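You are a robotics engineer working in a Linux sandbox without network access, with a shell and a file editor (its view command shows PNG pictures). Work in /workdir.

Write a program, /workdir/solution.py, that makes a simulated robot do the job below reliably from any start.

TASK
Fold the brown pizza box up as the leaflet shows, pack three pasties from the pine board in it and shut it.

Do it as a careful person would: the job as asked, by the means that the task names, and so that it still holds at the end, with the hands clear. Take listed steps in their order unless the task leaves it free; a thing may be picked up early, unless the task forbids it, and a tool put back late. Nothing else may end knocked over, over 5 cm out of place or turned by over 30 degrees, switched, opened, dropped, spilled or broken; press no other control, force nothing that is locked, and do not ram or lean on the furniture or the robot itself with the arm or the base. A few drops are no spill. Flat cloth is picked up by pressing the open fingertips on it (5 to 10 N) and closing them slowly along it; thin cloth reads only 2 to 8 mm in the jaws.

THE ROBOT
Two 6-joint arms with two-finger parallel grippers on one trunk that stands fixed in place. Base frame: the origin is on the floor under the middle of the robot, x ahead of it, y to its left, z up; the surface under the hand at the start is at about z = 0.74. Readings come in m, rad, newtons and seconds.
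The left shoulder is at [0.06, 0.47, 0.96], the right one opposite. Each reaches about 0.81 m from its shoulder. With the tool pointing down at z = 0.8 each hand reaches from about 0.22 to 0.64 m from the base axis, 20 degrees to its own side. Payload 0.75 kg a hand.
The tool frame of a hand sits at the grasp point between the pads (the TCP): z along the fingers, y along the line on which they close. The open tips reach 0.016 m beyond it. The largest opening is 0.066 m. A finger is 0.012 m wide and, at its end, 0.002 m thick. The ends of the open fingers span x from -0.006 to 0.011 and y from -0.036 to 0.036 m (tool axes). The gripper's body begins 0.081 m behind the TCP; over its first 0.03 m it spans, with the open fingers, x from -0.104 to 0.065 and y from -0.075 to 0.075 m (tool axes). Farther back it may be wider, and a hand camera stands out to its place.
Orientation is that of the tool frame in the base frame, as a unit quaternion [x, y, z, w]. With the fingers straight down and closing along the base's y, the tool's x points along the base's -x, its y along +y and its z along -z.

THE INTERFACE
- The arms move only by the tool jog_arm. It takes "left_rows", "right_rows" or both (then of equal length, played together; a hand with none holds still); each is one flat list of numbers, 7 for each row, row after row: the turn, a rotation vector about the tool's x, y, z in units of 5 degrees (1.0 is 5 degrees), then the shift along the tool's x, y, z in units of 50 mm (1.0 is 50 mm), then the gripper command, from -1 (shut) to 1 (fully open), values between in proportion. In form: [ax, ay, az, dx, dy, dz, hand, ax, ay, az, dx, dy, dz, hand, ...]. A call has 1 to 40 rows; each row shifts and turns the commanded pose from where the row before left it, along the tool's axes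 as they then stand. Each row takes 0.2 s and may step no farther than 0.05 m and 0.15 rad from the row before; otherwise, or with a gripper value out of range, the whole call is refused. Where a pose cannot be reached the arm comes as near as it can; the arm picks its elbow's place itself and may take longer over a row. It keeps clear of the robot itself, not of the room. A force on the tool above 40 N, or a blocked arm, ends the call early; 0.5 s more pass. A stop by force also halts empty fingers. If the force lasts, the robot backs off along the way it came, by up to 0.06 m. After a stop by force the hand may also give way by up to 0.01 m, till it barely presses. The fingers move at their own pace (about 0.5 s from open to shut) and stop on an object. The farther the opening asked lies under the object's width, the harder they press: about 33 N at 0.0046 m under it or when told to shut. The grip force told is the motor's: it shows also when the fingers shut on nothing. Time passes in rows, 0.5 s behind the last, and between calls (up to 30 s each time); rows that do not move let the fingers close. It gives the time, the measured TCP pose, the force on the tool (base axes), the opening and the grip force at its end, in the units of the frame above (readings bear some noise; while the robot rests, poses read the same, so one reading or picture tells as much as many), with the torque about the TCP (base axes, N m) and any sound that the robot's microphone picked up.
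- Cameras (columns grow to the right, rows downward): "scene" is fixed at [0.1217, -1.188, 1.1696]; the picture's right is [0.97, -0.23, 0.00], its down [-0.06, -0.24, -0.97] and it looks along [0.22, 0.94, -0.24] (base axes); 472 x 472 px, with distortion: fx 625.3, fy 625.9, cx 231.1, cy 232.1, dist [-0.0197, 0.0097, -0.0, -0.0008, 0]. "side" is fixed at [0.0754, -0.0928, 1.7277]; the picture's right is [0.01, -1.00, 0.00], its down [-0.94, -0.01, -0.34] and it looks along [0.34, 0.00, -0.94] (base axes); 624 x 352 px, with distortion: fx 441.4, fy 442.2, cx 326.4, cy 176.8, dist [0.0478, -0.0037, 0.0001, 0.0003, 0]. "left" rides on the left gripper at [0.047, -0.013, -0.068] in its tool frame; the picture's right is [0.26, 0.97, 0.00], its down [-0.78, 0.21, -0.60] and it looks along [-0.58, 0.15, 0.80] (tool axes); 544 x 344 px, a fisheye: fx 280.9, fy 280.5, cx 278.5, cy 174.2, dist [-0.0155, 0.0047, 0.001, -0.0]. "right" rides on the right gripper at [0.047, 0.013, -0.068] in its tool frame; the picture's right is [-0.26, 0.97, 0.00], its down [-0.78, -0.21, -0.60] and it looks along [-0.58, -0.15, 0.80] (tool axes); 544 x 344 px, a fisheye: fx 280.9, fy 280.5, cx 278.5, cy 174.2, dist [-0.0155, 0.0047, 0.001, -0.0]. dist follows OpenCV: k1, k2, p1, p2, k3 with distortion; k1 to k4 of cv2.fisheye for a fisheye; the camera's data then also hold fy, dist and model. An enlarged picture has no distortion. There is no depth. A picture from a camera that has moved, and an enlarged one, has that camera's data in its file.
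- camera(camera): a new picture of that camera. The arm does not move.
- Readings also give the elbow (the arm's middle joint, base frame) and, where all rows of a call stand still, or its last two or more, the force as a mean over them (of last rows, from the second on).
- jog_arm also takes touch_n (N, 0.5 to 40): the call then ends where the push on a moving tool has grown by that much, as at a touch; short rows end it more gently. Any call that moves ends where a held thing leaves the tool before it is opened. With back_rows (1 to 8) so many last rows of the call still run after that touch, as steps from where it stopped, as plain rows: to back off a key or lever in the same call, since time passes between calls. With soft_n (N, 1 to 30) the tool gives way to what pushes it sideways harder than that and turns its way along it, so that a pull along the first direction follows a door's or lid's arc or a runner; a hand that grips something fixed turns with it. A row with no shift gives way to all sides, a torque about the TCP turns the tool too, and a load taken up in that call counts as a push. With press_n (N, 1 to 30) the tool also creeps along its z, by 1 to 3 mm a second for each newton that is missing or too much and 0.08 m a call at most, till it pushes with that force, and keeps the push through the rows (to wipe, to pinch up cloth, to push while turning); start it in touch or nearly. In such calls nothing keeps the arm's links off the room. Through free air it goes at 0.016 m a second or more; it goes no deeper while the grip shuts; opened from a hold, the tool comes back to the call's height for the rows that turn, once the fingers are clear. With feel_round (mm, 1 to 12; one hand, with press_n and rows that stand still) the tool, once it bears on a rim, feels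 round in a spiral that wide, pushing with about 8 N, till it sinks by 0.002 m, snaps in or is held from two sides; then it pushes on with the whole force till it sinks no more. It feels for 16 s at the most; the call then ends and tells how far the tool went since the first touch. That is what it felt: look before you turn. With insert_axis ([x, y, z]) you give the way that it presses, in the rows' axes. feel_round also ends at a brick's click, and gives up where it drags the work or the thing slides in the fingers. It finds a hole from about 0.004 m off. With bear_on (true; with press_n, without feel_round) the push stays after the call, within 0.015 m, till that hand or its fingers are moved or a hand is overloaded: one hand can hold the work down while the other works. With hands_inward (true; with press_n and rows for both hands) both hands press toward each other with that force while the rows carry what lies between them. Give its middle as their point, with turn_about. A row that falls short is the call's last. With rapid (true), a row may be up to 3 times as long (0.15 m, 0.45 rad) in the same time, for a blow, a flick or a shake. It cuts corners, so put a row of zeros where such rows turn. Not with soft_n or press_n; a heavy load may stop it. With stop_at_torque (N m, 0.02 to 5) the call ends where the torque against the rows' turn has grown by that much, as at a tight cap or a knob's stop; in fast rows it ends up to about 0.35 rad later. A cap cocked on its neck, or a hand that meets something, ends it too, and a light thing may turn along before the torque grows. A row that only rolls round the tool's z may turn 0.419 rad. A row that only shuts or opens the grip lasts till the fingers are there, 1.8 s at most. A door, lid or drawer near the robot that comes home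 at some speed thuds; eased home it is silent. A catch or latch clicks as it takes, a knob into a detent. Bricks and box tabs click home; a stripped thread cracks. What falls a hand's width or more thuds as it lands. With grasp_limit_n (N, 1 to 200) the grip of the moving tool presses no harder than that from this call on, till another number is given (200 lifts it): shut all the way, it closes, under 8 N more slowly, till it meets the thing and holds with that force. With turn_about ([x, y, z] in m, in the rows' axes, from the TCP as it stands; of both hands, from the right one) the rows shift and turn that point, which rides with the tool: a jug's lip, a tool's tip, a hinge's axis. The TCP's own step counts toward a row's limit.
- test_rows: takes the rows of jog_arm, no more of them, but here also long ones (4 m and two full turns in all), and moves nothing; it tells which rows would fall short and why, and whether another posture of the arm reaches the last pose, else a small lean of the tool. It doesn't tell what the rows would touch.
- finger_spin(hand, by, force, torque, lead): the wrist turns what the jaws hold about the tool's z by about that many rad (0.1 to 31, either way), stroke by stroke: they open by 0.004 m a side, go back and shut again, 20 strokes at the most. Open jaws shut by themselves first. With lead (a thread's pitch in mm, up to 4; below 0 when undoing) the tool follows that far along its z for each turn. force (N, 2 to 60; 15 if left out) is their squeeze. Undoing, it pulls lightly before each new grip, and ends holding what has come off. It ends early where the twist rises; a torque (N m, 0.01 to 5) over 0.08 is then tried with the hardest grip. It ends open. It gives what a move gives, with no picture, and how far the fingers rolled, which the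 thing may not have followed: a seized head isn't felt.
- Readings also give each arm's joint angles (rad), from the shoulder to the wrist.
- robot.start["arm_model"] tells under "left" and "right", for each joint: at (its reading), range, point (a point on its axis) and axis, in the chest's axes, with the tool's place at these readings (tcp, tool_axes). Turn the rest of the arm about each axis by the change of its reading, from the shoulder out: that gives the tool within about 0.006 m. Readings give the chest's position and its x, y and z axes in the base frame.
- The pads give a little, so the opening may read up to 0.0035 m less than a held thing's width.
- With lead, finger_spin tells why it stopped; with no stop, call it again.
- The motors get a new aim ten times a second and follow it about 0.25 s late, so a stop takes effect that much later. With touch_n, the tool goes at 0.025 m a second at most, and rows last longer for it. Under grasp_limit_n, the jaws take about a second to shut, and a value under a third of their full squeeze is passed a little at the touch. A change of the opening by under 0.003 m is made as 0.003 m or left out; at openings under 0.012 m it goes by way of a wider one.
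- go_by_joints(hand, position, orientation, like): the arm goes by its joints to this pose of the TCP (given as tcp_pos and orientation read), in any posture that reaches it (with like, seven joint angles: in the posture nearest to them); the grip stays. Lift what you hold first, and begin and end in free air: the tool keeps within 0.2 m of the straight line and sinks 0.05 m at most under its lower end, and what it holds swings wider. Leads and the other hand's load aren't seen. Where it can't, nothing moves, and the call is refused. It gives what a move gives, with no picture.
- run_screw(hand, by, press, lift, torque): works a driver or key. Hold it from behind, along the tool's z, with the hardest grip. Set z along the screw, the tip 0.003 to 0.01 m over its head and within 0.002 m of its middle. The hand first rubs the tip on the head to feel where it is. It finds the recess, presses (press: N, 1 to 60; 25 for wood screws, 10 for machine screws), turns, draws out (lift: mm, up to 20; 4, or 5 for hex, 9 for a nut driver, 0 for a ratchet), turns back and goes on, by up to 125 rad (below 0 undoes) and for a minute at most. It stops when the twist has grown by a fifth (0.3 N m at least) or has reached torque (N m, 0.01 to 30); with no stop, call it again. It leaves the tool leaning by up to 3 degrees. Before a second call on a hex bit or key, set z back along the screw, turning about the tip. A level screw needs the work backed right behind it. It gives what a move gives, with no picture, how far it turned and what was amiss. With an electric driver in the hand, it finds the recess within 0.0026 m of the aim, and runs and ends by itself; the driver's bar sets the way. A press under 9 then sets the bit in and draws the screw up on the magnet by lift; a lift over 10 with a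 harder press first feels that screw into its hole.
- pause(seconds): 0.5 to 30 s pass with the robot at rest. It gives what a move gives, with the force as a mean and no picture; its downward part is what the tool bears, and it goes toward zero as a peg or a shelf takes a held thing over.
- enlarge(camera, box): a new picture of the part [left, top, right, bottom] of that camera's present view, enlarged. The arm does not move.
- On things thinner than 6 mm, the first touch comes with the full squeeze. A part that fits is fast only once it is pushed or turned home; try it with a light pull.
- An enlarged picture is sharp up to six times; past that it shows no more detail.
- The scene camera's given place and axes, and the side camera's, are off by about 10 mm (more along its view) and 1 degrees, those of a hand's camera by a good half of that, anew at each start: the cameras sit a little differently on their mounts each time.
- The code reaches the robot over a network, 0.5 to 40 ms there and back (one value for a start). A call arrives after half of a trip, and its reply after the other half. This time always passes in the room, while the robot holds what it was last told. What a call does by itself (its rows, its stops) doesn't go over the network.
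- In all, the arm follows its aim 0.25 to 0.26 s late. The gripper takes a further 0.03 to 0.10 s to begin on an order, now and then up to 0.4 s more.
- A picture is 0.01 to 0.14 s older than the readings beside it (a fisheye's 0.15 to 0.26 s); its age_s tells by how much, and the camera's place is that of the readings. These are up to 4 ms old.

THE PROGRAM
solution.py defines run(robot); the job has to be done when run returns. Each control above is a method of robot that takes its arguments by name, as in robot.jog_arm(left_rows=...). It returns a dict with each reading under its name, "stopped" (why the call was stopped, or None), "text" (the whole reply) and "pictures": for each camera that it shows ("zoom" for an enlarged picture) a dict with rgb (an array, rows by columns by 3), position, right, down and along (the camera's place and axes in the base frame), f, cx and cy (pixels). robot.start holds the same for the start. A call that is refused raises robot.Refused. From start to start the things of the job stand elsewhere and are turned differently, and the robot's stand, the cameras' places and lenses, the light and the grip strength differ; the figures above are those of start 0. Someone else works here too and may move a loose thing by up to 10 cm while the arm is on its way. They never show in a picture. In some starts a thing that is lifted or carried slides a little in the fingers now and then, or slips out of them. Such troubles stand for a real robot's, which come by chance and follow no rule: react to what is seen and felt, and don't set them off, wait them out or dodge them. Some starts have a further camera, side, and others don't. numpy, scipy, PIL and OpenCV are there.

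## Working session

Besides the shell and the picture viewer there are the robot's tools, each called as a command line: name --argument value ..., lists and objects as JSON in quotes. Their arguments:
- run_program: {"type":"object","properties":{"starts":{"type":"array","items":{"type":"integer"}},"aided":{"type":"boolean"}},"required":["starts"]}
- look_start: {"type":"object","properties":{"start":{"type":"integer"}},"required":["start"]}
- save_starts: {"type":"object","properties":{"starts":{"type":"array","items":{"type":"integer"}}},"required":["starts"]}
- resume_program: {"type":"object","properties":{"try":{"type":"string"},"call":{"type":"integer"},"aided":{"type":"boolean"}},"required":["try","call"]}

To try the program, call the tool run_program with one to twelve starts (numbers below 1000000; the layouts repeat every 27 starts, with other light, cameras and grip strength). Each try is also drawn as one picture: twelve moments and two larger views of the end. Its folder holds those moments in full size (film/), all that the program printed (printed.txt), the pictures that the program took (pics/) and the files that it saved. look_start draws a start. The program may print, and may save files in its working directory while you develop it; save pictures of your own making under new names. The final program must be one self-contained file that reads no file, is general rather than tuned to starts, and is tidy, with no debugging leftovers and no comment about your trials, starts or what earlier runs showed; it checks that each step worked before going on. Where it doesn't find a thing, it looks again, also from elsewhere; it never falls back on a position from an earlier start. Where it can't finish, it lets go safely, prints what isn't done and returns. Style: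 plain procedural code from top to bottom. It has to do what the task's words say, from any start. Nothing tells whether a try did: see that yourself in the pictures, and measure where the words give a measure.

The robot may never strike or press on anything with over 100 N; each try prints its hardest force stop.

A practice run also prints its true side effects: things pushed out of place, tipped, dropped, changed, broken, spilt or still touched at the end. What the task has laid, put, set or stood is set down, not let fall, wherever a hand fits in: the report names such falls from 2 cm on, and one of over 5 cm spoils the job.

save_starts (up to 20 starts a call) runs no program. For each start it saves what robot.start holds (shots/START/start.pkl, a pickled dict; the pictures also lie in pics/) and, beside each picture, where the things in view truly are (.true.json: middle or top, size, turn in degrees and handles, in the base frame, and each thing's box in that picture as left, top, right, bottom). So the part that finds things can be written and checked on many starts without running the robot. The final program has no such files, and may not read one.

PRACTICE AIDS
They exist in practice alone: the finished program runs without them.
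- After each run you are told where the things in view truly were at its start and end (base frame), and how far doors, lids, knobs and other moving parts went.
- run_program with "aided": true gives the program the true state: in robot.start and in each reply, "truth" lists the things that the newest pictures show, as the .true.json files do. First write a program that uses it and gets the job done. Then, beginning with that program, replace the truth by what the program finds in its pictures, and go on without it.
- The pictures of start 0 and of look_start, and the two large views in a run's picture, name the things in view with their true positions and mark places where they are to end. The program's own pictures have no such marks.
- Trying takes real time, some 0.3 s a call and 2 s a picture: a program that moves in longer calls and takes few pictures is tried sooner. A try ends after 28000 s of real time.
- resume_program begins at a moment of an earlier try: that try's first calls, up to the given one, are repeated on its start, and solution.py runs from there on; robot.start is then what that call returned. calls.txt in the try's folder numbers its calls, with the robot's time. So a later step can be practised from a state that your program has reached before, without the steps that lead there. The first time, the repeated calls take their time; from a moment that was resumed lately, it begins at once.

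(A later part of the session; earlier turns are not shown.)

```bash
cd /workdir; cat src/d_start.py src/e_walls.py
```

```text
# ---------------------------------------------------------------- finding and placing the blank

def mirror_pose(hand, x, y, z, r, width=OPEN):
    """A waypoint in the room, y being counted toward the hand's own side."""
    return at(np.array([x, SIDE[hand] * y, z]), r, width, frame=ROOM)


def survey():
    """Looks at the blank from several postures, which also tells how the arms differ from their readings."""
    move(**{h: [mirror_pose(h, 330, 160, 230, lengthwise(h, 0, 10))] for h in HANDS}, wait=2, trim=True)
    expect('x', 400)
    expect('y', 0)
    if not any(look(snapshot(hand), (220, range(-60, 61, 4))) for hand in HANDS):
        raise Trouble('the blank was not found')
    look(snapshot('right'))
    for x, y, z, tilt, lean in ((400, 200, 170, 0, 0), (350, 170, 110, -30, 10), (430, 170, 100, 25, 20), (390, 170, 70, 0, 10)):
        move(**{h: [mirror_pose(h, x, y, z, across(h, tilt, lean))] for h in HANDS}, wait=2, trim=True)
        for hand in HANDS:
            look(snapshot(hand))


def together(*waypoints):
    """Turns a list of {hand: waypoint} into each hand's list of waypoints."""
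    return {hand: [w[hand] for w in waypoints] for hand in waypoints[0]}


def loosen(shift=10, yaw=4):
    """The box has been handled, so it may have moved."""
    for name, spread in (('x', shift), ('y', shift), ('yaw', yaw)):
        expect(name, spread=spread)


def slide_blank(x, y):
    """Slides the blank under two fingertips, stroke by stroke, till it lies square to the robot at x, y."""
    spots = {'left': np.array([0, 230, 0]), 'right': np.array([0, -60, 0])}

    def tips(z, frame, push=0, drag=0, rows=1):
        return {h: dict(at(spot + [0, 0, z], across(h), 0, frame=frame, rows=rows), F=push * (drag * ways[h] - [0, 0, 1]))
                for h, spot in spots.items()}

    for _ in range(8):
        here = np.array([known('x'), known('y'), known('yaw')])
        step = [x, y, 0] - here
        if np.hypot(*step[:2]) < 8 and abs(step[2]) < 2.5:
            return
        step *= min(1.25, 100 / (np.hypot(*step[:2]) + 4 * abs(step[2])))
        start, end = [(rz(p[2]), np.array([*p[:2], TABLE])) for p in (here, here + step)]
        ways = {h: end[0] @ spot + end[1] - start[0] @ spot - start[1] for h, spot in spots.items()}
        ways = {h: way / max(np.linalg.norm(way), 10) for h, way in ways.items()}
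        move(**together(tips(70, start), tips(20, start)), wait=1, trim=True)
        move(**together(tips(3, start), tips(3, start, 8, rows=2), tips(3, start, 8, 0.6), tips(3, end, 8, 0.6)), speed=8, spin=2, wait=1)
        move(**together(tips(3, end), tips(25, end)), speed=15)
        move(**{h: [mirror_pose(h, x, 170 + SIDE[h] * y, 130, across(h, 0, 5))] for h in HANDS}, wait=2, trim=True)
        for name, value, spread in zip(('x', 'y', 'yaw'), here + 0.75 * step, (20, 20, 8)):
            expect(name, value, spread)
        look(snapshot('right'), (120, known('yaw') + np.arange(-24, 25, 4)))
        look(snapshot('left'))
    raise Trouble('the blank does not slide')


# ---------------------------------------------------------------- the side walls and their ears

def other(hand):
    return 'left' if hand == 'right' else 'right'


def wall_name(s):
    return 'far' if s > 0 else 'near'


def ear_name(s, end):
    return wall_name(s) + (' back ear' if end > 0 else ' front ear')


def lookout(hand, rise=0):
    """Where a hand looks at the box from; a raised lid calls for higher places."""
    x, y = known('x'), SIDE[hand] * known('y')
    if known('back') < 15:
        return mirror_pose(hand, x - 35, y + 170, 130 + rise, across(hand, 0, 5))
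    if known('lid') > 20:
        return mirror_pose(hand, x - 35, y + 250 + SIDE[hand] * 70, 190 + rise, across(hand, 0, 10))
    if hand == 'right':
        return mirror_pose(hand, x - 15, y + 10 + rise, 200 + rise, across(hand, 0, 15))
    return mirror_pose(hand, x - 40, y + 300 - rise, 300, lengthwise(hand, 0, 20))


def judge(pictures, outcomes, spread, search=None):
    """Keeps the outcome (crease -> angle) that fits the pictures best; tells whether all of them agree with it."""
    before, fits = dict(EST), []
    for outcome in outcomes or [{}]:
        EST.update(x=before['x'].copy(), P=before['P'].copy())
        for name, angle in outcome.items():
            expect(name, angle, spread)
        scores = [look(picture, None if i else search) for i, picture in enumerate(pictures)]
        if min(scores) > 0:
            fits.append((sum(scores), dict(EST)))
    EST.update(max(fits, key=lambda fit: fit[0], default=(0, before))[1])
    return bool(fits)


def inspect(*outcomes, spread=10):
    """Looks at the box with both hands; if it is not where it should be, searches for it, also from higher up."""
    for rise in (0, 60):
        move(**{h: [lookout(h, rise)] for h in HANDS}, wait=2, trim=True)
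        loosen(6, 3)
        pictures, search = [snapshot(hand) for hand in HANDS], (140, known('yaw') + np.arange(-32, 33, 4))
        if judge(pictures, outcomes, spread) or judge(pictures[::-1], outcomes, spread, search):
            return
    raise Trouble('the box was not recognised')


def prise_wall(s, hand):
    """Pinches a flat side wall between its edge and the bottom and rolls the hand, so that the wall stays raised.

    The other hand lifts the edge first, which lets this hand take it well up on the pad.
    """
    helper, push = other(hand), 15 + 3 * s
    leans = {hand: 16 - 4 * s, helper: 25 + 5 * s}

    def pinch(h, z, roll, width, force=0, grip=None, u=81, rows=1):
        waypoint = at(np.array([s * u, SIDE[h] * 72, z + 5 * sind(leans[h]) + roll / 12]), across(h, -s * roll, leans[h]),
                      width, -s * SIDE[h], (0, 0, -force), rows)
        return dict(waypoint, w=grip or width)

    move(**{h: [pinch(h, 70, -2.5, 64), pinch(h, 15, -2.5, 64)] for h in HANDS}, wait=1, trim=True)
    move(**{h: [pinch(h, 2, -2.5, 64), pinch(h, 2, -2.5, 64, push if h == helper else 6, rows=2)] for h in HANDS}, speed=10)
    move(**{helper: [pinch(helper, 2, -2.5, 59, push, 44)]}, wait=4, grasp_limit_n=10)
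    move(**{helper: [pinch(helper, 2, 6.5, 59, push, 44)], hand: [pinch(hand, 2, 0, 64, 6), pinch(hand, 2, 0, 64, push)]}, spin=2.5)
    move(**{hand: [pinch(hand, 2, 0, 57, push, 42)]}, wait=4, grasp_limit_n=13)
    eased = opening(helper) + 3
    move(**{helper: [pinch(helper, 2, 6.5, 59, 12, eased)]}, wait=1)
    u = 81
    for roll in (12, 26, 40):
        move(**{hand: [pinch(hand, 2, roll, opening(hand), push - 3, 42, u)]}, spin=3, wait=8 * (roll == 40))
        u = np.clip(s * tip(hand, -s * SIDE[hand])[0], 81, 88)
    width = opening(hand)
    move(**{hand: [pinch(hand, 2, 40, width, u=u), pinch(hand, 20, 40, width, u=u), pinch(hand, 60, 0, OPEN)]}, speed=10)
    move(**{helper: [pinch(helper, 2, 6.5, 59, 0, eased), pinch(helper, 20, 6.5, 59, 0, eased), pinch(helper, 60, 0, OPEN)],
            hand: [pinch(hand, 60, 0, OPEN)]}, grasp_limit_n=200)


def sweep_wall(s, hand, force):
    """Hooks a fingertip under a raised side wall and holds the wall folded far over, for it springs back."""
    helper, lean, tilt = other(hand), 21.5 + 6.5 * s, 15.5 - 2.5 * s

    def hook(u, z, push=(0, 0, 0), rows=1):
        return at(np.array([s * u, SIDE[hand] * 85, z + 5 * sind(lean)]), across(hand, s * tilt, lean), OPEN, s * SIDE[hand], push, rows)

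    def hold(z, down=0, outward=0):
        return at(np.array([-s * 10, SIDE[helper] * 15, z + 2.5]), across(helper, 0, 30), 0, 0, (s * outward, 0, -down))

    def fold(angle, radius, gap, inward, up, rows=1):
        u, z = 91.5 + radius * cosd(angle) + gap * sind(angle), 1.5 + radius * sind(angle) - gap * cosd(angle)
        return {hand: hook(u, z, (-s * inward, 0, up), rows), helper: hold(2, 18, 0.6 * inward)}

    move(**{helper: [hold(90), hold(15)], hand: [hook(150, 70), hook(150, 15)]}, wait=1, trim=True)
    move(**{helper: [hold(2), dict(hold(2, 18), rows=2)], hand: [hook(148, 3), hook(136, 3)]}, speed=8)
    arc = ((20, 43, 10, 4, 1), (30, 42, 9, 6, 3), (45, 39, 6, 6, 4), (60, 35, 3, 6, 3), (80, 32, 2, 6, 1),
           (100, 32, 2, 7, -1), (120, 33, 2, 7, -4), (135, 35, 2, 6, -6), (143, 36, 2, 5, -force, 2))
    move(**together(*[fold(*step) for step in arc]), speed=5, wait=40)
    spring = {angle: np.clip((angle - 90) * 0.08, 0, 6) for angle in range(145, 60, -20)}
    move(**together(*[fold(a, 32, 2, push * sind(a), push * cosd(a)) for a, push in spring.items()]), speed=10)
    move(**{hand: [hook(115, 45), hook(115, 90)]})
    move(**{helper: [hold(2), hold(90)]})


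def raise_wall(s):
    """Folds a side wall up, with the blank at the distance from the robot at which the hands can do so."""
    name, hand, force = wall_name(s), 'left' if s > 0 else 'right', 9
    for _ in range(6):
        if known(name) > 82:
            return
        slide_blank(417 - 22 * s, 20)
        if known(name) < 14:
            attempt(prise_wall, s, hand)
            inspect({name: 25}, {name: 0})
        else:
            attempt(sweep_wall, s, hand, force)
            inspect({name: 85, ear_name(s, -1): -10, ear_name(s, 1): -10}, {name: known(name)})
            force = min(force + 4, 18)
    raise Trouble(f'the {name} side wall does not stay up')


def on_wall(hand, s, z=24, width=0, force=(0, 0, 0), pitch=0, rows=1):
    """A waypoint for the hand that holds the box by a side wall, leaving room for the other hand."""
    v = SIDE[hand] * (55 if known('front') < 80 else 45)
    return at(np.array([s * 92, v, z]), across(hand, s, 22 + pitch), width, 0, force, rows)


def check_grip(hand, what, layers=1):
    if abs(opening(hand) - layers * CARD) > 2.1:
        raise Trouble(f'{what} is not in the jaws')


def hold_wall(hand, s, force=12):
    """Takes hold of a side wall from above and presses the box onto the table with it."""
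    move(**{hand: [on_wall(hand, s, width=44), on_wall(hand, s, rows=3)]}, speed=12, wait=2)
    check_grip(hand, f'the {wall_name(s)} side wall')
    move(**{hand: [on_wall(hand, s, force=(0, 0, -force), rows=2)]})


def release_wall(hand, s):
    move(**{hand: [on_wall(hand, s), on_wall(hand, s, width=30, rows=3), on_wall(hand, s, 90, 30)]}, speed=15)


def sweep_ear(s, end):
    """Leads an ear round its crease with one finger and squeezes it toward its wall, which the other hand holds."""
    hand = 'left' if end > 0 else 'right'
    helper, r = other(hand), across(hand, 0, 28)

    def finger(angle, z=22, radius=37, force=0):
        u = 93 - radius * sind(angle)
        return at(np.array([s * u, end * (93.2 + radius * cosd(angle)), z]), r, np.clip(113 - u, 20, OPEN),
                  -s * SIDE[hand], force * np.array([-s * cosd(angle), -end * sind(angle), 0]))

    def squeeze(width, u):
        return at(np.array([s * u, end * 63, 22]), r, width)

    start = min(known(ear_name(s, end)), 0) - 35
    move(**{hand: [finger(start, 85, 48), finger(start, 65, 48)], helper: [on_wall(helper, s, z, 44) for z in (90, 65)]}, wait=1, trim=True)
    hold_wall(helper, s)
    move(**{hand: [finger(start, 22, 48)]}, speed=12)
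    move(**{hand: [finger(angle, force=1.5) for angle in range(-40, 141, 20)] + [squeeze(36, 88), squeeze(22, 87)]}, speed=7, wait=1)
    move(**{hand: [squeeze(50, 83), finger(120), finger(100), finger(80), finger(60), finger(60, 85)]}, speed=12)
    release_wall(helper, s)


def fold_ear(s, end):
    name = ear_name(s, end)
    for _ in range(3):
        slide_blank(400, 20)
        attempt(sweep_ear, s, end)
        inspect({name: 82}, {name: known(name)}, spread=4)
        if known(name) > 65:
            return
    raise Trouble(f'the {name} does not stay folded')
```

```bash
cd /workdir; cat src/f_front.py src/g_lid.py
```

```text
# ---------------------------------------------------------------- the front wall

def front_finger(finger, v, z, lean, width, push=(0, 0)):
    """Both hands' waypoints: a right fingertip (-1 outer, 1 inner) at work, the left hand holding the box against it."""
    return {'right': at(np.array([-35, v, z]), lengthwise('right', 0, lean), width, finger, (0, *push)),
            'left': on_wall('left', -1, force=(0, -0.6 * push[0], -14))}


def lift_front():
    """Tips the box by its near wall, slips a finger under the front edge and sweeps the front wall up."""
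    def hook(v, z, push=(0, 0)):
        return front_finger(-1, v, z, 35, OPEN, push)

    move(left=[on_wall('left', -1, z, 44) for z in (90, 65)], right=[hook(-214, z)['right'] for z in (90, 45)], wait=1, trim=True)
    hold_wall('left', -1, 0)
    move(left=[on_wall('left', -1, 34, pitch=6)], right=[hook(-214, 5)['right']], speed=8, spin=2, wait=1)
    move(right=[hook(-182, 5)['right']], speed=8)
    move(left=[on_wall('left', -1), on_wall('left', -1, force=(0, 0, -14), rows=2)], speed=4, spin=2)
    move(**together(hook(-160, 7, (2, 0)), hook(-138, 12, (2, 0)), hook(-125, 25, (3, 2)), hook(-112, 36, (4, 1)),
                    hook(-103, 38, (4, 0))), speed=6, wait=12)
    move(**together(hook(-125, 30), hook(-160, 35), hook(-200, 45), hook(-235, 60)), speed=12)


def roll_front():
    """Rolls the inner wall over the ears with one finger, the other one behind the front wall, and pinches it home.

    The tabs have to ride over the bottom, so the pinching hand rolls to drag the inner wall up, then down again.
    """
    def pinch(z, width, lean, grip=None, rows=1):
        waypoint = at(np.array([-35, -98, z]), lengthwise('right', 0, lean), width, -1, rows=rows)
        return dict(waypoint, w=width if grip is None else grip)

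    move(**together(front_finger(1, -200, 54, 25, 24), front_finger(1, -160, 54, 25, 24)), speed=15)
    path = ((-130, 62, 25, 30, (2, 0)), (-115, 72, 25, 40, (2, 0)), (-100, 78, 27, 50, (2, 0)), (-80, 73, 30, 54, (3, -2)),
            (-72, 64, 30, 52, (2, -3)), (-62, 55, 27, 44, (2, -4)), (-61, 42, 20, 42, (1, -4)), (-65, 31, 10, 36, (0, -3)),
            (-70, 24, 2, 30, (0, -1)))
    move(**together(*[front_finger(1, *step) for step in path]), speed=6, spin=3)
    move(right=[pinch(22, 33, -5), pinch(14, 27, -5), pinch(7, 25, -5)], speed=4, wait=1)
    move(right=[pinch(7, 22, -5, 0)], wait=6)
    for lean in (1, 5, 9):
        if opening('right') < 11:
            break
        move(right=[pinch(7, opening('right'), lean, 0)], spin=2, wait=3)
    move(right=[pinch(7, 9, -2, 0)], spin=2, wait=2)
    move(right=[pinch(1, 9, -3, 0)], speed=3, wait=10)
    move(right=[pinch(10, 9, -2, 0), dict(pinch(10, 9, -2), w=36, rows=3), dict(pinch(90, 9, 0), w=36)], speed=15)


def press_rim():
    """Presses on top of the front wall, which clicks the tabs into their slots."""
    def finger(z, force=0, rows=1):
        return at(np.array([0, -90, z]), across('right', 0, 0), 0, 0, (0, 0, -force), rows)

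    move(right=[finger(90), finger(62)], wait=1, trim=True)
    move(right=[finger(52), finger(51, 18, 5)], speed=5, wait=2)
    move(right=[finger(52), finger(90)])


def close_front():
    if known('front') < 25:
        lift_front()
    else:
        move(left=[on_wall('left', -1, z, 44) for z in (90, 65)], right=[front_finger(1, -200, 90, 25, 24)['right']], wait=1, trim=True)
        hold_wall('left', -1)
    roll_front()
    release_wall('left', -1)


def fold_front():
    locked, sprung = dict(front=90, rim=90, inner=90), dict(front=52, rim=56, inner=50)
    for _ in range(4):
        slide_blank(400, 20)
        attempt(close_front)
        inspect(locked, sprung, dict(front=48, rim=2, inner=2), dict(front=0, rim=0, inner=0), spread=4)
        if known('front') > 80:
            attempt(press_rim)
            inspect(locked, sprung, spread=1)
            if known('front') > 80 and NOW['clicks'] > 0:
                return
    raise Trouble('the front wall does not lock')
# ---------------------------------------------------------------- the lid, its wings and its flap

def shift_box(x, y):
    """Slides the tray by its near wall till it stands square to the robot at x, y."""
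    def drag():
        move(right=[on_wall('right', -1, z, 44) for z in (130, 65)], wait=1, trim=True)
        hold_wall('right', -1, 0)
        for name, value in (('x', x), ('y', y), ('yaw', 0)):
            expect(name, value)
        move(right=[on_wall('right', -1)], speed=8, spin=2, wait=1)
        release_wall('right', -1)

    for _ in range(4):
        if np.hypot(known('x') - x, known('y') - y) < 18 and abs(known('yaw')) < 5:
            return
        attempt(drag)
        inspect()
    raise Trouble('the tray does not slide')


def raise_lid():
    """Tips the box by its near wall, slips a finger under the flap and leads the lid up till the back wall stands."""
    def hook(v, z, lean=35):
        return at(np.array([0, v, z]), lengthwise('left', 0, lean), OPEN, 1)

    def behind(angle):
        return hook(96.5 + 222 * cosd(angle), 222 * sind(angle), np.clip(90 - angle, 0, 35))

    move(right=[on_wall('right', -1, z, 44) for z in (90, 65)], left=[hook(388, z) for z in (110, 60)], wait=1, trim=True)
    hold_wall('right', -1, 0)
    move(right=[on_wall('right', -1, 36, pitch=8)], left=[hook(388, 5)], speed=8, spin=2, wait=1)
    move(left=[hook(350, 5)], speed=8)
    move(right=[on_wall('right', -1), on_wall('right', -1, force=(0, 0, -14), rows=2)], speed=4, spin=2)
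    move(left=[behind(angle) for angle in (10, 30, 50, 70, 85, 97)], speed=15, wait=40)
    move(left=[behind(angle) for angle in (85, 70, 55, 45)] + [hook(330, 235)], speed=15)
    release_wall('right', -1)


def wing_name(s):
    return wall_name(s) + ' wing'


def on_panel(name, angles, point, width, finger=0, r=np.eye(3), force=(0, 0, 0), rows=1):
    """A waypoint for the left hand, pointing down the lid, at a panel's point as it stands at these crease angles."""
    x = EST['x'].copy()
    for crease, angle in angles.items():
        x[SLOT[crease]] = angle
    return at(np.array(point, float), r @ lengthwise('left', 0, 90), width, finger, force, rows, panel_frames(x)[name])


def on_bottom(z, force=0, sideways=0, rows=1):
    """A waypoint for the right hand that presses the box onto the table."""
    return at(np.array([0, 40, z]), lengthwise('right', 0, 25), 0, 0, (sideways, 0, -force), rows)


def roll_wing(s):
    """Pinches a wing at its upper end and rolls the hand about the crease."""
    name, start = wing_name(s), known(wing_name(s))

    def pinch(angle, width, back_off=0, rows=1):
        point = [s * (113 + back_off * sind(15)), 288 + back_off * cosd(15), 1.5]
        return on_panel(name, {name: angle, 'back': known('back') + (angle - start) / 10}, point, width, r=rz(-s * 15), rows=rows)

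    move(left=[pinch(start, OPEN, 110), pinch(start, OPEN, 60)], right=[on_bottom(110), on_bottom(20)], wait=1, trim=True)
    move(left=[pinch(start, OPEN)], right=[on_bottom(2), on_bottom(2, 15, rows=2)], speed=12)
    move(left=[pinch(start, 0, rows=3)], wait=2)
    check_grip('left', f'the {name}')
    move(left=[pinch(angle, 0) for angle in np.linspace(start, 130, 8)], speed=8, wait=8)
    check_grip('left', f'the {name}')
    move(left=[pinch(angle, 0) for angle in (110, 95, 80)] + [pinch(80, 30, rows=3), pinch(80, 30, 110)], speed=15)
    move(right=[on_bottom(2), on_bottom(110)])


def squeeze_wing(s):
    """Slides the jaws over the lid's edge from the side, which lays the wing over, and squeezes it onto the lid."""
    def fork(u, width, behind, v=290, push=0, rows=1):
        return {'left': on_panel('lid', {}, [s * u, v, -behind], width, 1, force=(-s * push, 0, 0), rows=rows),
                'right': on_bottom(2, 22, s * push)}

    move(left=[fork(128, 38, 9, v)['left'] for v in (400, 350)], right=[on_bottom(110), on_bottom(20)], wait=1, trim=True)
    move(left=[fork(128, 38, 9)['left']], right=[on_bottom(2), on_bottom(2, 22, rows=2)], speed=12)
    move(**together(fork(108, 38, 9, push=1), fork(95, 38, 7, push=4), fork(82, 35, 4, push=4), fork(70, 28, 1, push=3),
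                    fork(64, 20, 0, push=2), fork(64, 0, 0, rows=3)), speed=4, wait=10)
    check_grip('left', f'the {wing_name(s)}', 2)
    move(**together(fork(64, 40, 5, rows=3), fork(95, OPEN, 9), fork(110, OPEN, 9, 400)), speed=15)
    move(right=[on_bottom(2), on_bottom(110)])


def bend_flap():
    """Pinches the flap and turns the hand about its crease."""
    start = known('flap')

    def pinch(angle, width, back_off=0, rows=1):
        return on_panel('flap', {'flap': angle}, [0, 346 + back_off, 1.5], width, rows=rows)

    move(left=[pinch(start, OPEN, 80), pinch(start, OPEN, 40)], right=[on_bottom(110), on_bottom(20)], wait=1, trim=True)
    move(left=[pinch(start, OPEN)], right=[on_bottom(2), on_bottom(2, 15, rows=2)], speed=12)
    move(left=[pinch(start, 0, rows=3)], wait=2)
    check_grip('left', 'the flap')
    move(left=[pinch(angle, 0) for angle in np.linspace(start, 118, 7)], speed=8, wait=12)
    check_grip('left', 'the flap')
    move(left=[pinch(angle, 0) for angle in (100, 80, 65)] + [pinch(65, 30, rows=3), pinch(65, 30, 70)], speed=15)
    move(right=[on_bottom(2), on_bottom(110)])


def fold_back():
    for _ in range(3):
        shift_box(400, 20)
        attempt(raise_lid)
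        expect('back', 36, 10)
        inspect({'back': 36}, {'back': 0})
        if known('back') > 18:
            return
    raise Trouble('the lid does not stay raised')


def fold_on_lid(name, angle, step, *args):
    """Repeats a step, which checks its own grip, till it has run through and left a crease at about this angle."""
    for _ in range(3):
        shift_box(400, 20)
        done, before = attempt(step, *args), known(name)
        expect('back', known('back'), 5)
        expect('lid', known('lid'), 1)
        inspect(*[{name: a} for a in ([angle] if done else [before, (before + angle) / 2])], spread=6 if done else 15)
        if done:
            return
    raise Trouble(f'the {name} does not fold')


def fold_wings_and_flap():
    for step, angle in ((roll_wing, 74), (squeeze_wing, 94)):
        for s in (-1, 1):
            fold_on_lid(wing_name(s), angle, step, s)
    fold_on_lid('flap', 63, bend_flap)
```

```bash
cd /workdir; cat src/i_pack.py src/k_shut.py src/m_run.py; cat dev/h.py dev/w.py
```

```text
# ---------------------------------------------------------------- the pasties

BOARD = 12.0
PASTY_AREA = 2900.0
LAYOUT = ((-33, -26, 90), (33, -26, 90), (0, 54, 0))      # u, v and the yaw of a pasty's long axis


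def pasties_in(picture):
    """The pasties that a picture shows, each with its place, yaw, size and the points that it covers."""
    cell, corner = 1.5, np.array([150, -560])
    grid = np.mgrid[0:350, 0:520].transpose(1, 2, 0) * cell + corner
    pixels = project(picture, viewpoint(picture, EST['x'])[0], np.dstack([grid, np.full(grid.shape[:2], TABLE + 18)]))
    mask = ndimage.binary_fill_holes(ndimage.binary_opening(sample(picture['pasty'], pixels) > 0.5, iterations=2))
    labels, count = ndimage.label(mask)
    table, found, (box_axes, origin) = sample(picture['table'], pixels), [], box_frame()
    for label in range(1, count + 1):
        blob = labels == label
        points = grid[blob]
        if len(points) * cell ** 2 < 700:
            continue
        axes = np.linalg.eigh(np.cov(points.T))[1][:, ::-1]
        low, high = (points @ axes).min(0), (points @ axes).max(0)
        place = axes @ (low + high) / 2
        around = ndimage.binary_dilation(blob, iterations=6) & ~ndimage.binary_dilation(blob, iterations=3)
        found.append(dict(place=place, yaw=np.degrees(np.arctan2(axes[1, 0], axes[0, 0])) % 180, size=high - low + cell,
                          points=points, area=len(points) * cell ** 2, z=0 if table[around].mean() > 0.6 else BOARD,
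                          packed=np.abs((place - origin[:2]) @ box_axes[:2, :2]).max() < 92))
    return found


def view_pasties(waypoint, packed):
    """The pasties in the tray, or those outside it, as the right hand sees them from a waypoint."""
    move(right=[waypoint], wait=2, trim=True)
    return [pasty for pasty in pasties_in(snapshot('right')) if pasty['packed'] == packed]


def on_pasty(place, yaw, z, width, rows=1):
    """A waypoint for the right hand with its jaws across a pasty."""
    return at(np.array([*place, z]), rz(yaw - 90) @ across('right', 0, 5), width, rows=rows, frame=ROOM)


def find_pasty():
    """Finds the nearest pasty outside the box and looks at it from close by, till it is seen to lie still."""
    for x, y in ((400, -340), (330, -300), (470, -300), (400, -420)):
        seen = view_pasties(at(np.array([x, y, 220]), across('right', 0, -10), OPEN, frame=ROOM), False)
        pasty = min(seen, key=lambda p: p['place'][0], default=None)
        for _ in range(3):
            if pasty is None:
                break
            before = pasty['place']
            seen = view_pasties(on_pasty(before - 25 * rz(pasty['yaw'])[:2, 0], pasty['yaw'], 85, OPEN), False)
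            pasty = min(seen, key=lambda p: np.linalg.norm(p['place'] - before), default=None)
            if pasty and np.linalg.norm(pasty['place'] - before) < 15 and pasty['size'][1] < 58:
                return pasty
    raise Trouble('no further pasty was found')


def free_place(packed):
    """The place and yaw for the next pasty: as in the layout, or as near to that as those in the tray allow."""
    axes, origin = box_frame()
    taken = np.vstack([np.zeros((0, 2))] + [(p['points'] - origin[:2]) @ axes[:2, :2] for p in packed])
    options = [(0.1 * i, *spot) for i, spot in enumerate(LAYOUT)]
    options += [(3, u, v, 90) for u in range(-35, 36, 10) for v in range(-30, 41, 10)]
    options += [(3, u, v, 0) for u in range(-30, 31, 10) for v in range(-36, 55, 10) if v < 35 or abs(u) < 15]

    def cost(option):
        local = (taken - option[1:3]) @ rz(option[3])[:2, :2]
        return option[0] + (np.hypot(local[:, 0] / 46, local[:, 1] / 27) < 1).sum() / 10

    _, u, v, yaw = min(options, key=cost)
    return origin[:2] + axes[:2, :2] @ (u, v), yaw + known('yaw')


def carry_pasty(goal, goal_yaw):
    """Takes a pasty with a light grip, lifts it just over the wall and sets it down in the tray."""
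    pasty = find_pasty()
    place, yaw, z = pasty['place'], pasty['yaw'], pasty['z'] - 0.5
    move(right=[on_pasty(place, yaw, z + 35, OPEN), on_pasty(place, yaw, z, OPEN)], speed=10, wait=1)
    move(right=[on_pasty(place, yaw, z, 0)], wait=8, grasp_limit_n=4)
    width = opening('right')
    if not 30 < width < 56:
        raise Trouble('the pasty is not in the jaws')
    move(right=[on_pasty(place, yaw, 66, 0)], speed=12, carrying=True)
    move(right=[on_pasty(goal, goal_yaw, 66, 0)], speed=25, wait=2, trim=True, carrying=True)
    if opening('right') < 25:
        raise Trouble('the pasty slipped out')
    move(right=[on_pasty(goal, goal_yaw, 1, 0)], speed=10, wait=1, carrying=True)
    move(right=[on_pasty(goal, goal_yaw, 1, width + 8, 4), on_pasty(goal, goal_yaw, 70, width + 8)], speed=12)


def pack():
    for _ in range(9):
        shift_box(380, -55)
        packed = view_pasties(at(np.array([0, -75, 170]), across('right', 0, 0), OPEN), True)
        if sum(max(1, round(pasty['area'] / PASTY_AREA)) for pasty in packed) >= 3:
            move(right=[lookout('right')], grasp_limit_n=200)
            return
        attempt(carry_pasty, *free_place(packed))
        inspect()
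    raise Trouble('the three pasties are not all in the box')
# ---------------------------------------------------------------- shutting the box

def behind_lid(angle, s, gap, lean, width, push=0, forward=0):
    """A waypoint for the left hand: its front finger on the lid, s from the hinge, the other one behind the box."""
    point = np.array([0, 96.5, 1.5]) + rx(min(angle, 89)) @ [0, 48.3, 0] + rx(angle) @ [0, s, -1.5 - gap]
    return at(point, lengthwise('left', 0, lean), width, -1, rx(angle) @ [0, 0, push] - [0, forward, 0])


def before_box(v, z, lean=45, force=(0, 0), rows=1):
    """A waypoint for the right hand's shut fingers at the front of the box."""
    return at(np.array([0, v, z]), lengthwise('right', 0, lean), 0, 0, (0, *force), rows)


def lead_lid():
    """Leads the lid round till its wings are inside the side walls; the right hand keeps the box from sliding."""
    start = known('back') + known('lid')
    path = [(50, 160, 8, 62, 4), (70, 150, 2, 55, 20), (85, 100, 0, 45, 50, 0.5), (100, 55, 0, 50, OPEN, 1),
            (115, 50, 0, 55, OPEN, 1), (128, 48, 0, 57, OPEN, 1), (140, 50, 0, 49, OPEN, 1), (155, 56, 0, 34, OPEN, 0.5)]
    path = [step for step in path if step[0] > start]
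    move(left=[behind_lid(start, 260, 20, 50, 4), behind_lid(start, 215, 30, 62, 4)],
         right=[before_box(-140, 110), before_box(-115, 25)], wait=1, trim=True)
    move(left=[behind_lid(start, 160, 30, 65, 4)], right=[before_box(-100, 25)], speed=15)
    move(left=[behind_lid(*step) for step in path], speed=10, spin=4,
         right=[before_box(-100, 25, force=(np.interp(step[0], (70, 100, 155), (0, 1.5, 0.5)), 0)) for step in path])


def tuck_flap():
    """Pushes the flap under the lid with the right hand's fingertips and takes the lid down till the flap is in."""
    def poke(lid, flap, gap=0, push=0, press=0.5):
        x = EST['x'].copy()
        x[[SLOT['lid'], SLOT['flap']]] = lid, flap
        (r, t), (axes, origin) = panel_frames(x)['flap'], box_frame()
        _, v, z = axes.T @ (r @ [0, 348, -gap - 2] + t - origin)
        return {'right': before_box(v, max(z, 58), 42, (push, -0.2 * push)),
                'left': behind_lid(155 + lid - seen, 56, 0, 34, OPEN, press, 0.7 * push)}

    seen, flap = known('lid'), known('flap')
    move(right=[poke(seen, flap, 60)['right'], poke(seen, flap, 20)['right']], wait=1, trim=True)
    steps = ((seen, flap), (seen + 1, 85, 0, 2), (max(seen + 2, 66), 103, 0, 3, 1), (72, 112, 0, 4, 2), (77, 112, 0, 4, 3), (82, 108, 0, 4, 4))
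    for step in steps:
        move(**together(poke(*step)), speed=4)
    move(left=[poke(86, 108, 0, 4, 5)['left']], wait=2)
    move(right=[before_box(-105, 72, 42), before_box(-75, 90, 10)], left=[behind_lid(177, 56, 0, 20, 60, 3)], speed=10)
    move(right=[before_box(-70, 51, 10)], speed=6, wait=2)
    move(right=[before_box(-70, 53, 10), before_box(-130, 130, 10)])
    move(left=[behind_lid(155, 56, 0, 34, OPEN, 0.5)], speed=6)


def close_lid():
    """Shuts the lid; the left hand stays over it till it is seen to stay down, so the wings cannot come out again."""
    lead_lid()
    move(right=[before_box(-150, 40)])
    for _ in range(4):
        move(right=[at(np.array([-20, -130, 170]), across('right', 0, 10), OPEN)], wait=2, trim=True)
        loosen(4, 1)
        expect('back', 89, 1.5)
        if not judge([snapshot('right')], [dict(lid=62, flap=58), dict(lid=75, flap=58), dict(lid=90, flap=88)], 6) or known('lid') < 48:
            raise Trouble('the wings have not gone into the tray')
        if known('back') + known('lid') > 174:
            break
        tuck_flap()
    move(left=[behind_lid(155, 56, 5, 34, OPEN), behind_lid(178, 10, 110, 20, OPEN)])


def shut():
    outcomes = [dict(back=89, lid=90, flap=88)] + [dict(back=b, lid=a, flap=55) for b, a in ((86, 74), (70, 55), (50, 50), (48, 25), (32, 2))]
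    for _ in range(3):
        if known('lid') > 30:
            break
        shift_box(380, -55)
        attempt(close_lid)
        expect('lid', 90)
        inspect(*outcomes, spread=5)
        if known('back') + known('lid') > 173:
            return
    raise Trouble('the lid does not stay shut')
# ---------------------------------------------------------------- the job

def fold_sides():
    for s in (-1, 1):
        raise_wall(s)


def fold_ears():
    for end in (-1, 1):
        for s in (1, -1):
            fold_ear(s, end)


def run(robot):
    begin(robot)
    steps = [('find the blank', survey), ('fold the side walls', fold_sides), ('fold the ears', fold_ears),
             ('fold and lock the front wall', fold_front), ('raise the back wall and the lid', fold_back),
             ('fold the wings and the flap', fold_wings_and_flap), ('pack the pasties', pack), ('shut the box', shut)]
    for i, (_, step) in enumerate(steps):
        try:
            step()
        except (Trouble, robot.Refused) as trouble:
            withdraw()
            print(f'Stopped, because {trouble}. Not done:', '; '.join(name for name, _ in steps[i:]))
            return
    print('The box is folded, packed and shut.')
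# development harness: loads the parts of the program, counts calls, keeps checkpoints and prints the truth
import glob, pickle, copy, os, time, traceback
for _f in sorted(glob.glob('/workdir/src/[a-y]_*.py')): exec(compile(open(_f).read(),_f,'exec'))
np.set_printoptions(linewidth=200,suppress=True,precision=1)
TN={'left side':'near','right side':'far','front wall':'front','wall top':'rim','inner wall':'inner','back wall':'back','lid':'lid','lid flap':'flap',
    'left front ear':'near front ear','right front ear':'far front ear','left back ear':'near back ear','right back ear':'far back ear','left wing':'near wing','right wing':'far wing','left lid wing':'near wing','right lid wing':'far wing'}
DEV={'n':0,'truth':{},'marks':{},'pics':[],'log':[]}
class Proxy:
    def __init__(s,r): s.r=r; s.start=r.start; s.Refused=r.Refused
    def __getattr__(s,k):
        def f(**kw):
            r=getattr(s.r,k)(**kw); DEV['n']+=1; note(r)
            if k=='camera' and kw['camera'] in HANDS: DEV['pics'].append(dict(n=DEV['n'],hand=kw['camera'],pic=r['pictures'][kw['camera']],reading=slim(NOW['reading']),EST=copy.deepcopy(EST),truth=copy.deepcopy(DEV['truth'])))
            if k=='jog_arm':
                extra=[l for l in r['text'].split('\n') if not l.startswith(('left_','right_','chest','time_s','left joints allow','right joints allow','stops so far'))]
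                if extra: print('  !!',DEV['n'],' | '.join(extra)[:200])
                DEV['log'].append(dict(n=DEV['n'],r=slim(r),truth=copy.deepcopy(DEV['truth'])))
            return r
        return f
def slim(r): return {k:v for k,v in r.items() if k not in ('pictures','truth','text')}
def note(r):
    T=DEV['truth']; P=[]
    for t in r.get('truth') or []:
        n=t['name']
        if n=='brown pizza box': T['box']=t
        elif n.startswith('brown pizza box ') and 'now' in t: T[TN.get(n[16:],n[16:])]=t['now']
        elif n=='pasty': P.append(t)
        elif not n.startswith('brown'): T[n]=t
    if P: T['pasties']=P
def mark(name):
    DEV['marks'][name]=copy.deepcopy(dict(n=DEV['n'],ARM=ARM,AIM=AIM,EST=EST,NOW={k:(slim(v) if k=='reading' else v) for k,v in NOW.items() if k not in('robot','seen')},truth=DEV['truth']))
    print(f"[{name}: call {DEV['n']}, {NOW['reading']['time_s']:.0f} s]")
def save():
    pickle.dump(DEV['marks'],open('marks.pkl','wb')); pickle.dump(dict(pics=DEV['pics'],log=DEV['log'],ARM=ARM),open('log.pkl','wb'))
def init(robot,run=None,name=None):
    R=Proxy(robot); note(robot.start)
    if run is None: return begin(R)
    M=pickle.load(open(glob.glob(f'/workdir/runs/{run}*/marks.pkl')[0],'rb')); m=M[name]; DEV['marks']={k:v for k,v in M.items() if v['n']<=m['n']}
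    ARM.update(m['ARM']); AIM.update(m['AIM']); EST.update(m['EST']); NOW.update(clicks=0); NOW.update(m['NOW'],robot=R); DEV['n']=m['n']; DEV['truth']=dict(m['truth'],**DEV['truth'])
def pic(c='side'): return NOW['robot'].camera(camera=c)['pictures'][c]
def tb():
    t=DEV['truth'].get('box'); return '?' if not t else f"box {t['centre'][0]*1e3:.0f},{t['centre'][1]*1e3:.0f},{t['yaw']:.0f}"+(f" tilt{t['tilt']} z{t['centre'][2]*1e3-741:.0f}" if t['tilt'] else '')
def eb(): return f"est {known('x'):.1f},{known('y'):.1f},{known('yaw'):.1f}"
def sh(tag,hand=None,finger=0,*parts):
    o=f"{DEV['n']} {tag}"
    if hand: o+=f" {tip(hand,finger).round(1).tolist()} F{np.array(NOW['reading'][hand+'_force']).round().astype(int).tolist()} w{opening(hand):.0f}"
    print(o,*[f"{DEV['truth'].get(p,'?')}" for p in parts],tb())
def angles(): print("   true"," ".join(f"{short(n)}={DEV['truth'].get(n,0):.0f}" for n in NAMES[1:] if abs(DEV["truth"].get(n,0))>2),tb(),eb())
def short(n): return "".join(w[0] for w in n.split()) if " " in n else n[:2]
def guarded(f):
    def run(robot):
        try: f(robot)
        except Exception: print(traceback.format_exc()[-700:]); mark('error')
        save()
    return run
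# logging wrappers: everything goes to log.txt, the top-level steps leave checkpoints
import builtins
_log=[]
def print(*a,**k):
    _log.append(' '.join(map(str,a))); open('log.txt','a').write(_log[-1]+'\n')
def tp(): return str([(*np.round(np.array(t['centre'])*1e3).astype(int).tolist(),round(t['yaw']),t.get('tilt')) for t in DEV['truth'].get('pasties',[])])
def _after(name,f):
    g=globals()[name]
    def w(*a,**k):
        r=g(*a,**k); f(r,*a); return r
    w.__name__=name; globals()[name]=w
def _before(name):
    g=globals()[name]
    def w(*a,**k):
        mark(name+''.join(str(v) for v in a if isinstance(v,int))+'#%d'%len(DEV['marks'])); return g(*a,**k)
    w.__name__=name; globals()[name]=w
DEV['scores']=[]
def _ins(r,*o):
    angles(); ns=sorted({n for x in o for n in x})
    print('     est',DEV['n'],'' if r or r is None else 'FAILED',*[f'{n}={known(n):.0f}' for n in ns],DEV['scores'][-12:]); DEV['scores']=[]
STEPS=('survey','fold_sides','fold_ears','fold_front','fold_back','fold_wings_and_flap','pack','shut')
if 'OFFLINE' not in globals():
    _after('fit_box',lambda r,*a:DEV['scores'].append(r[2:])); _after('judge',lambda r,p,o,*a:_ins(r,*o)); _after('survey',_ins)
    _after('slide_blank',lambda r,*a:(print('   slid',DEV['n'],tb(),eb(),DEV['scores']),DEV['scores'].clear()))
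    _after('view_pasties',lambda r,*a:print('   sees',DEV['n'],[(*p['place'].round().astype(int).tolist(),round(p['yaw']),*p['size'].round().astype(int).tolist(),int(p['area']),int(p['z'])) for p in r],'true',tp()))
    for _n in STEPS+('prise_wall','sweep_wall','sweep_ear','close_front','press_rim','raise_lid','roll_wing','squeeze_wing','bend_flap','carry_pasty','lead_lid','tuck_flap'): _before(_n)
_run=run
def finish():
    mark('end'); angles(); print(tp()); save(); builtins.print(*[l[:200] for l in _log[-4:-1]],sep='\n')
def guarded(f):
    def run(robot):
        try: f(robot)
        except Exception: print(traceback.format_exc()[-700:])
        finish()
    return run
@guarded
def run(robot):
    note(robot.start); _run(Proxy(robot))
```

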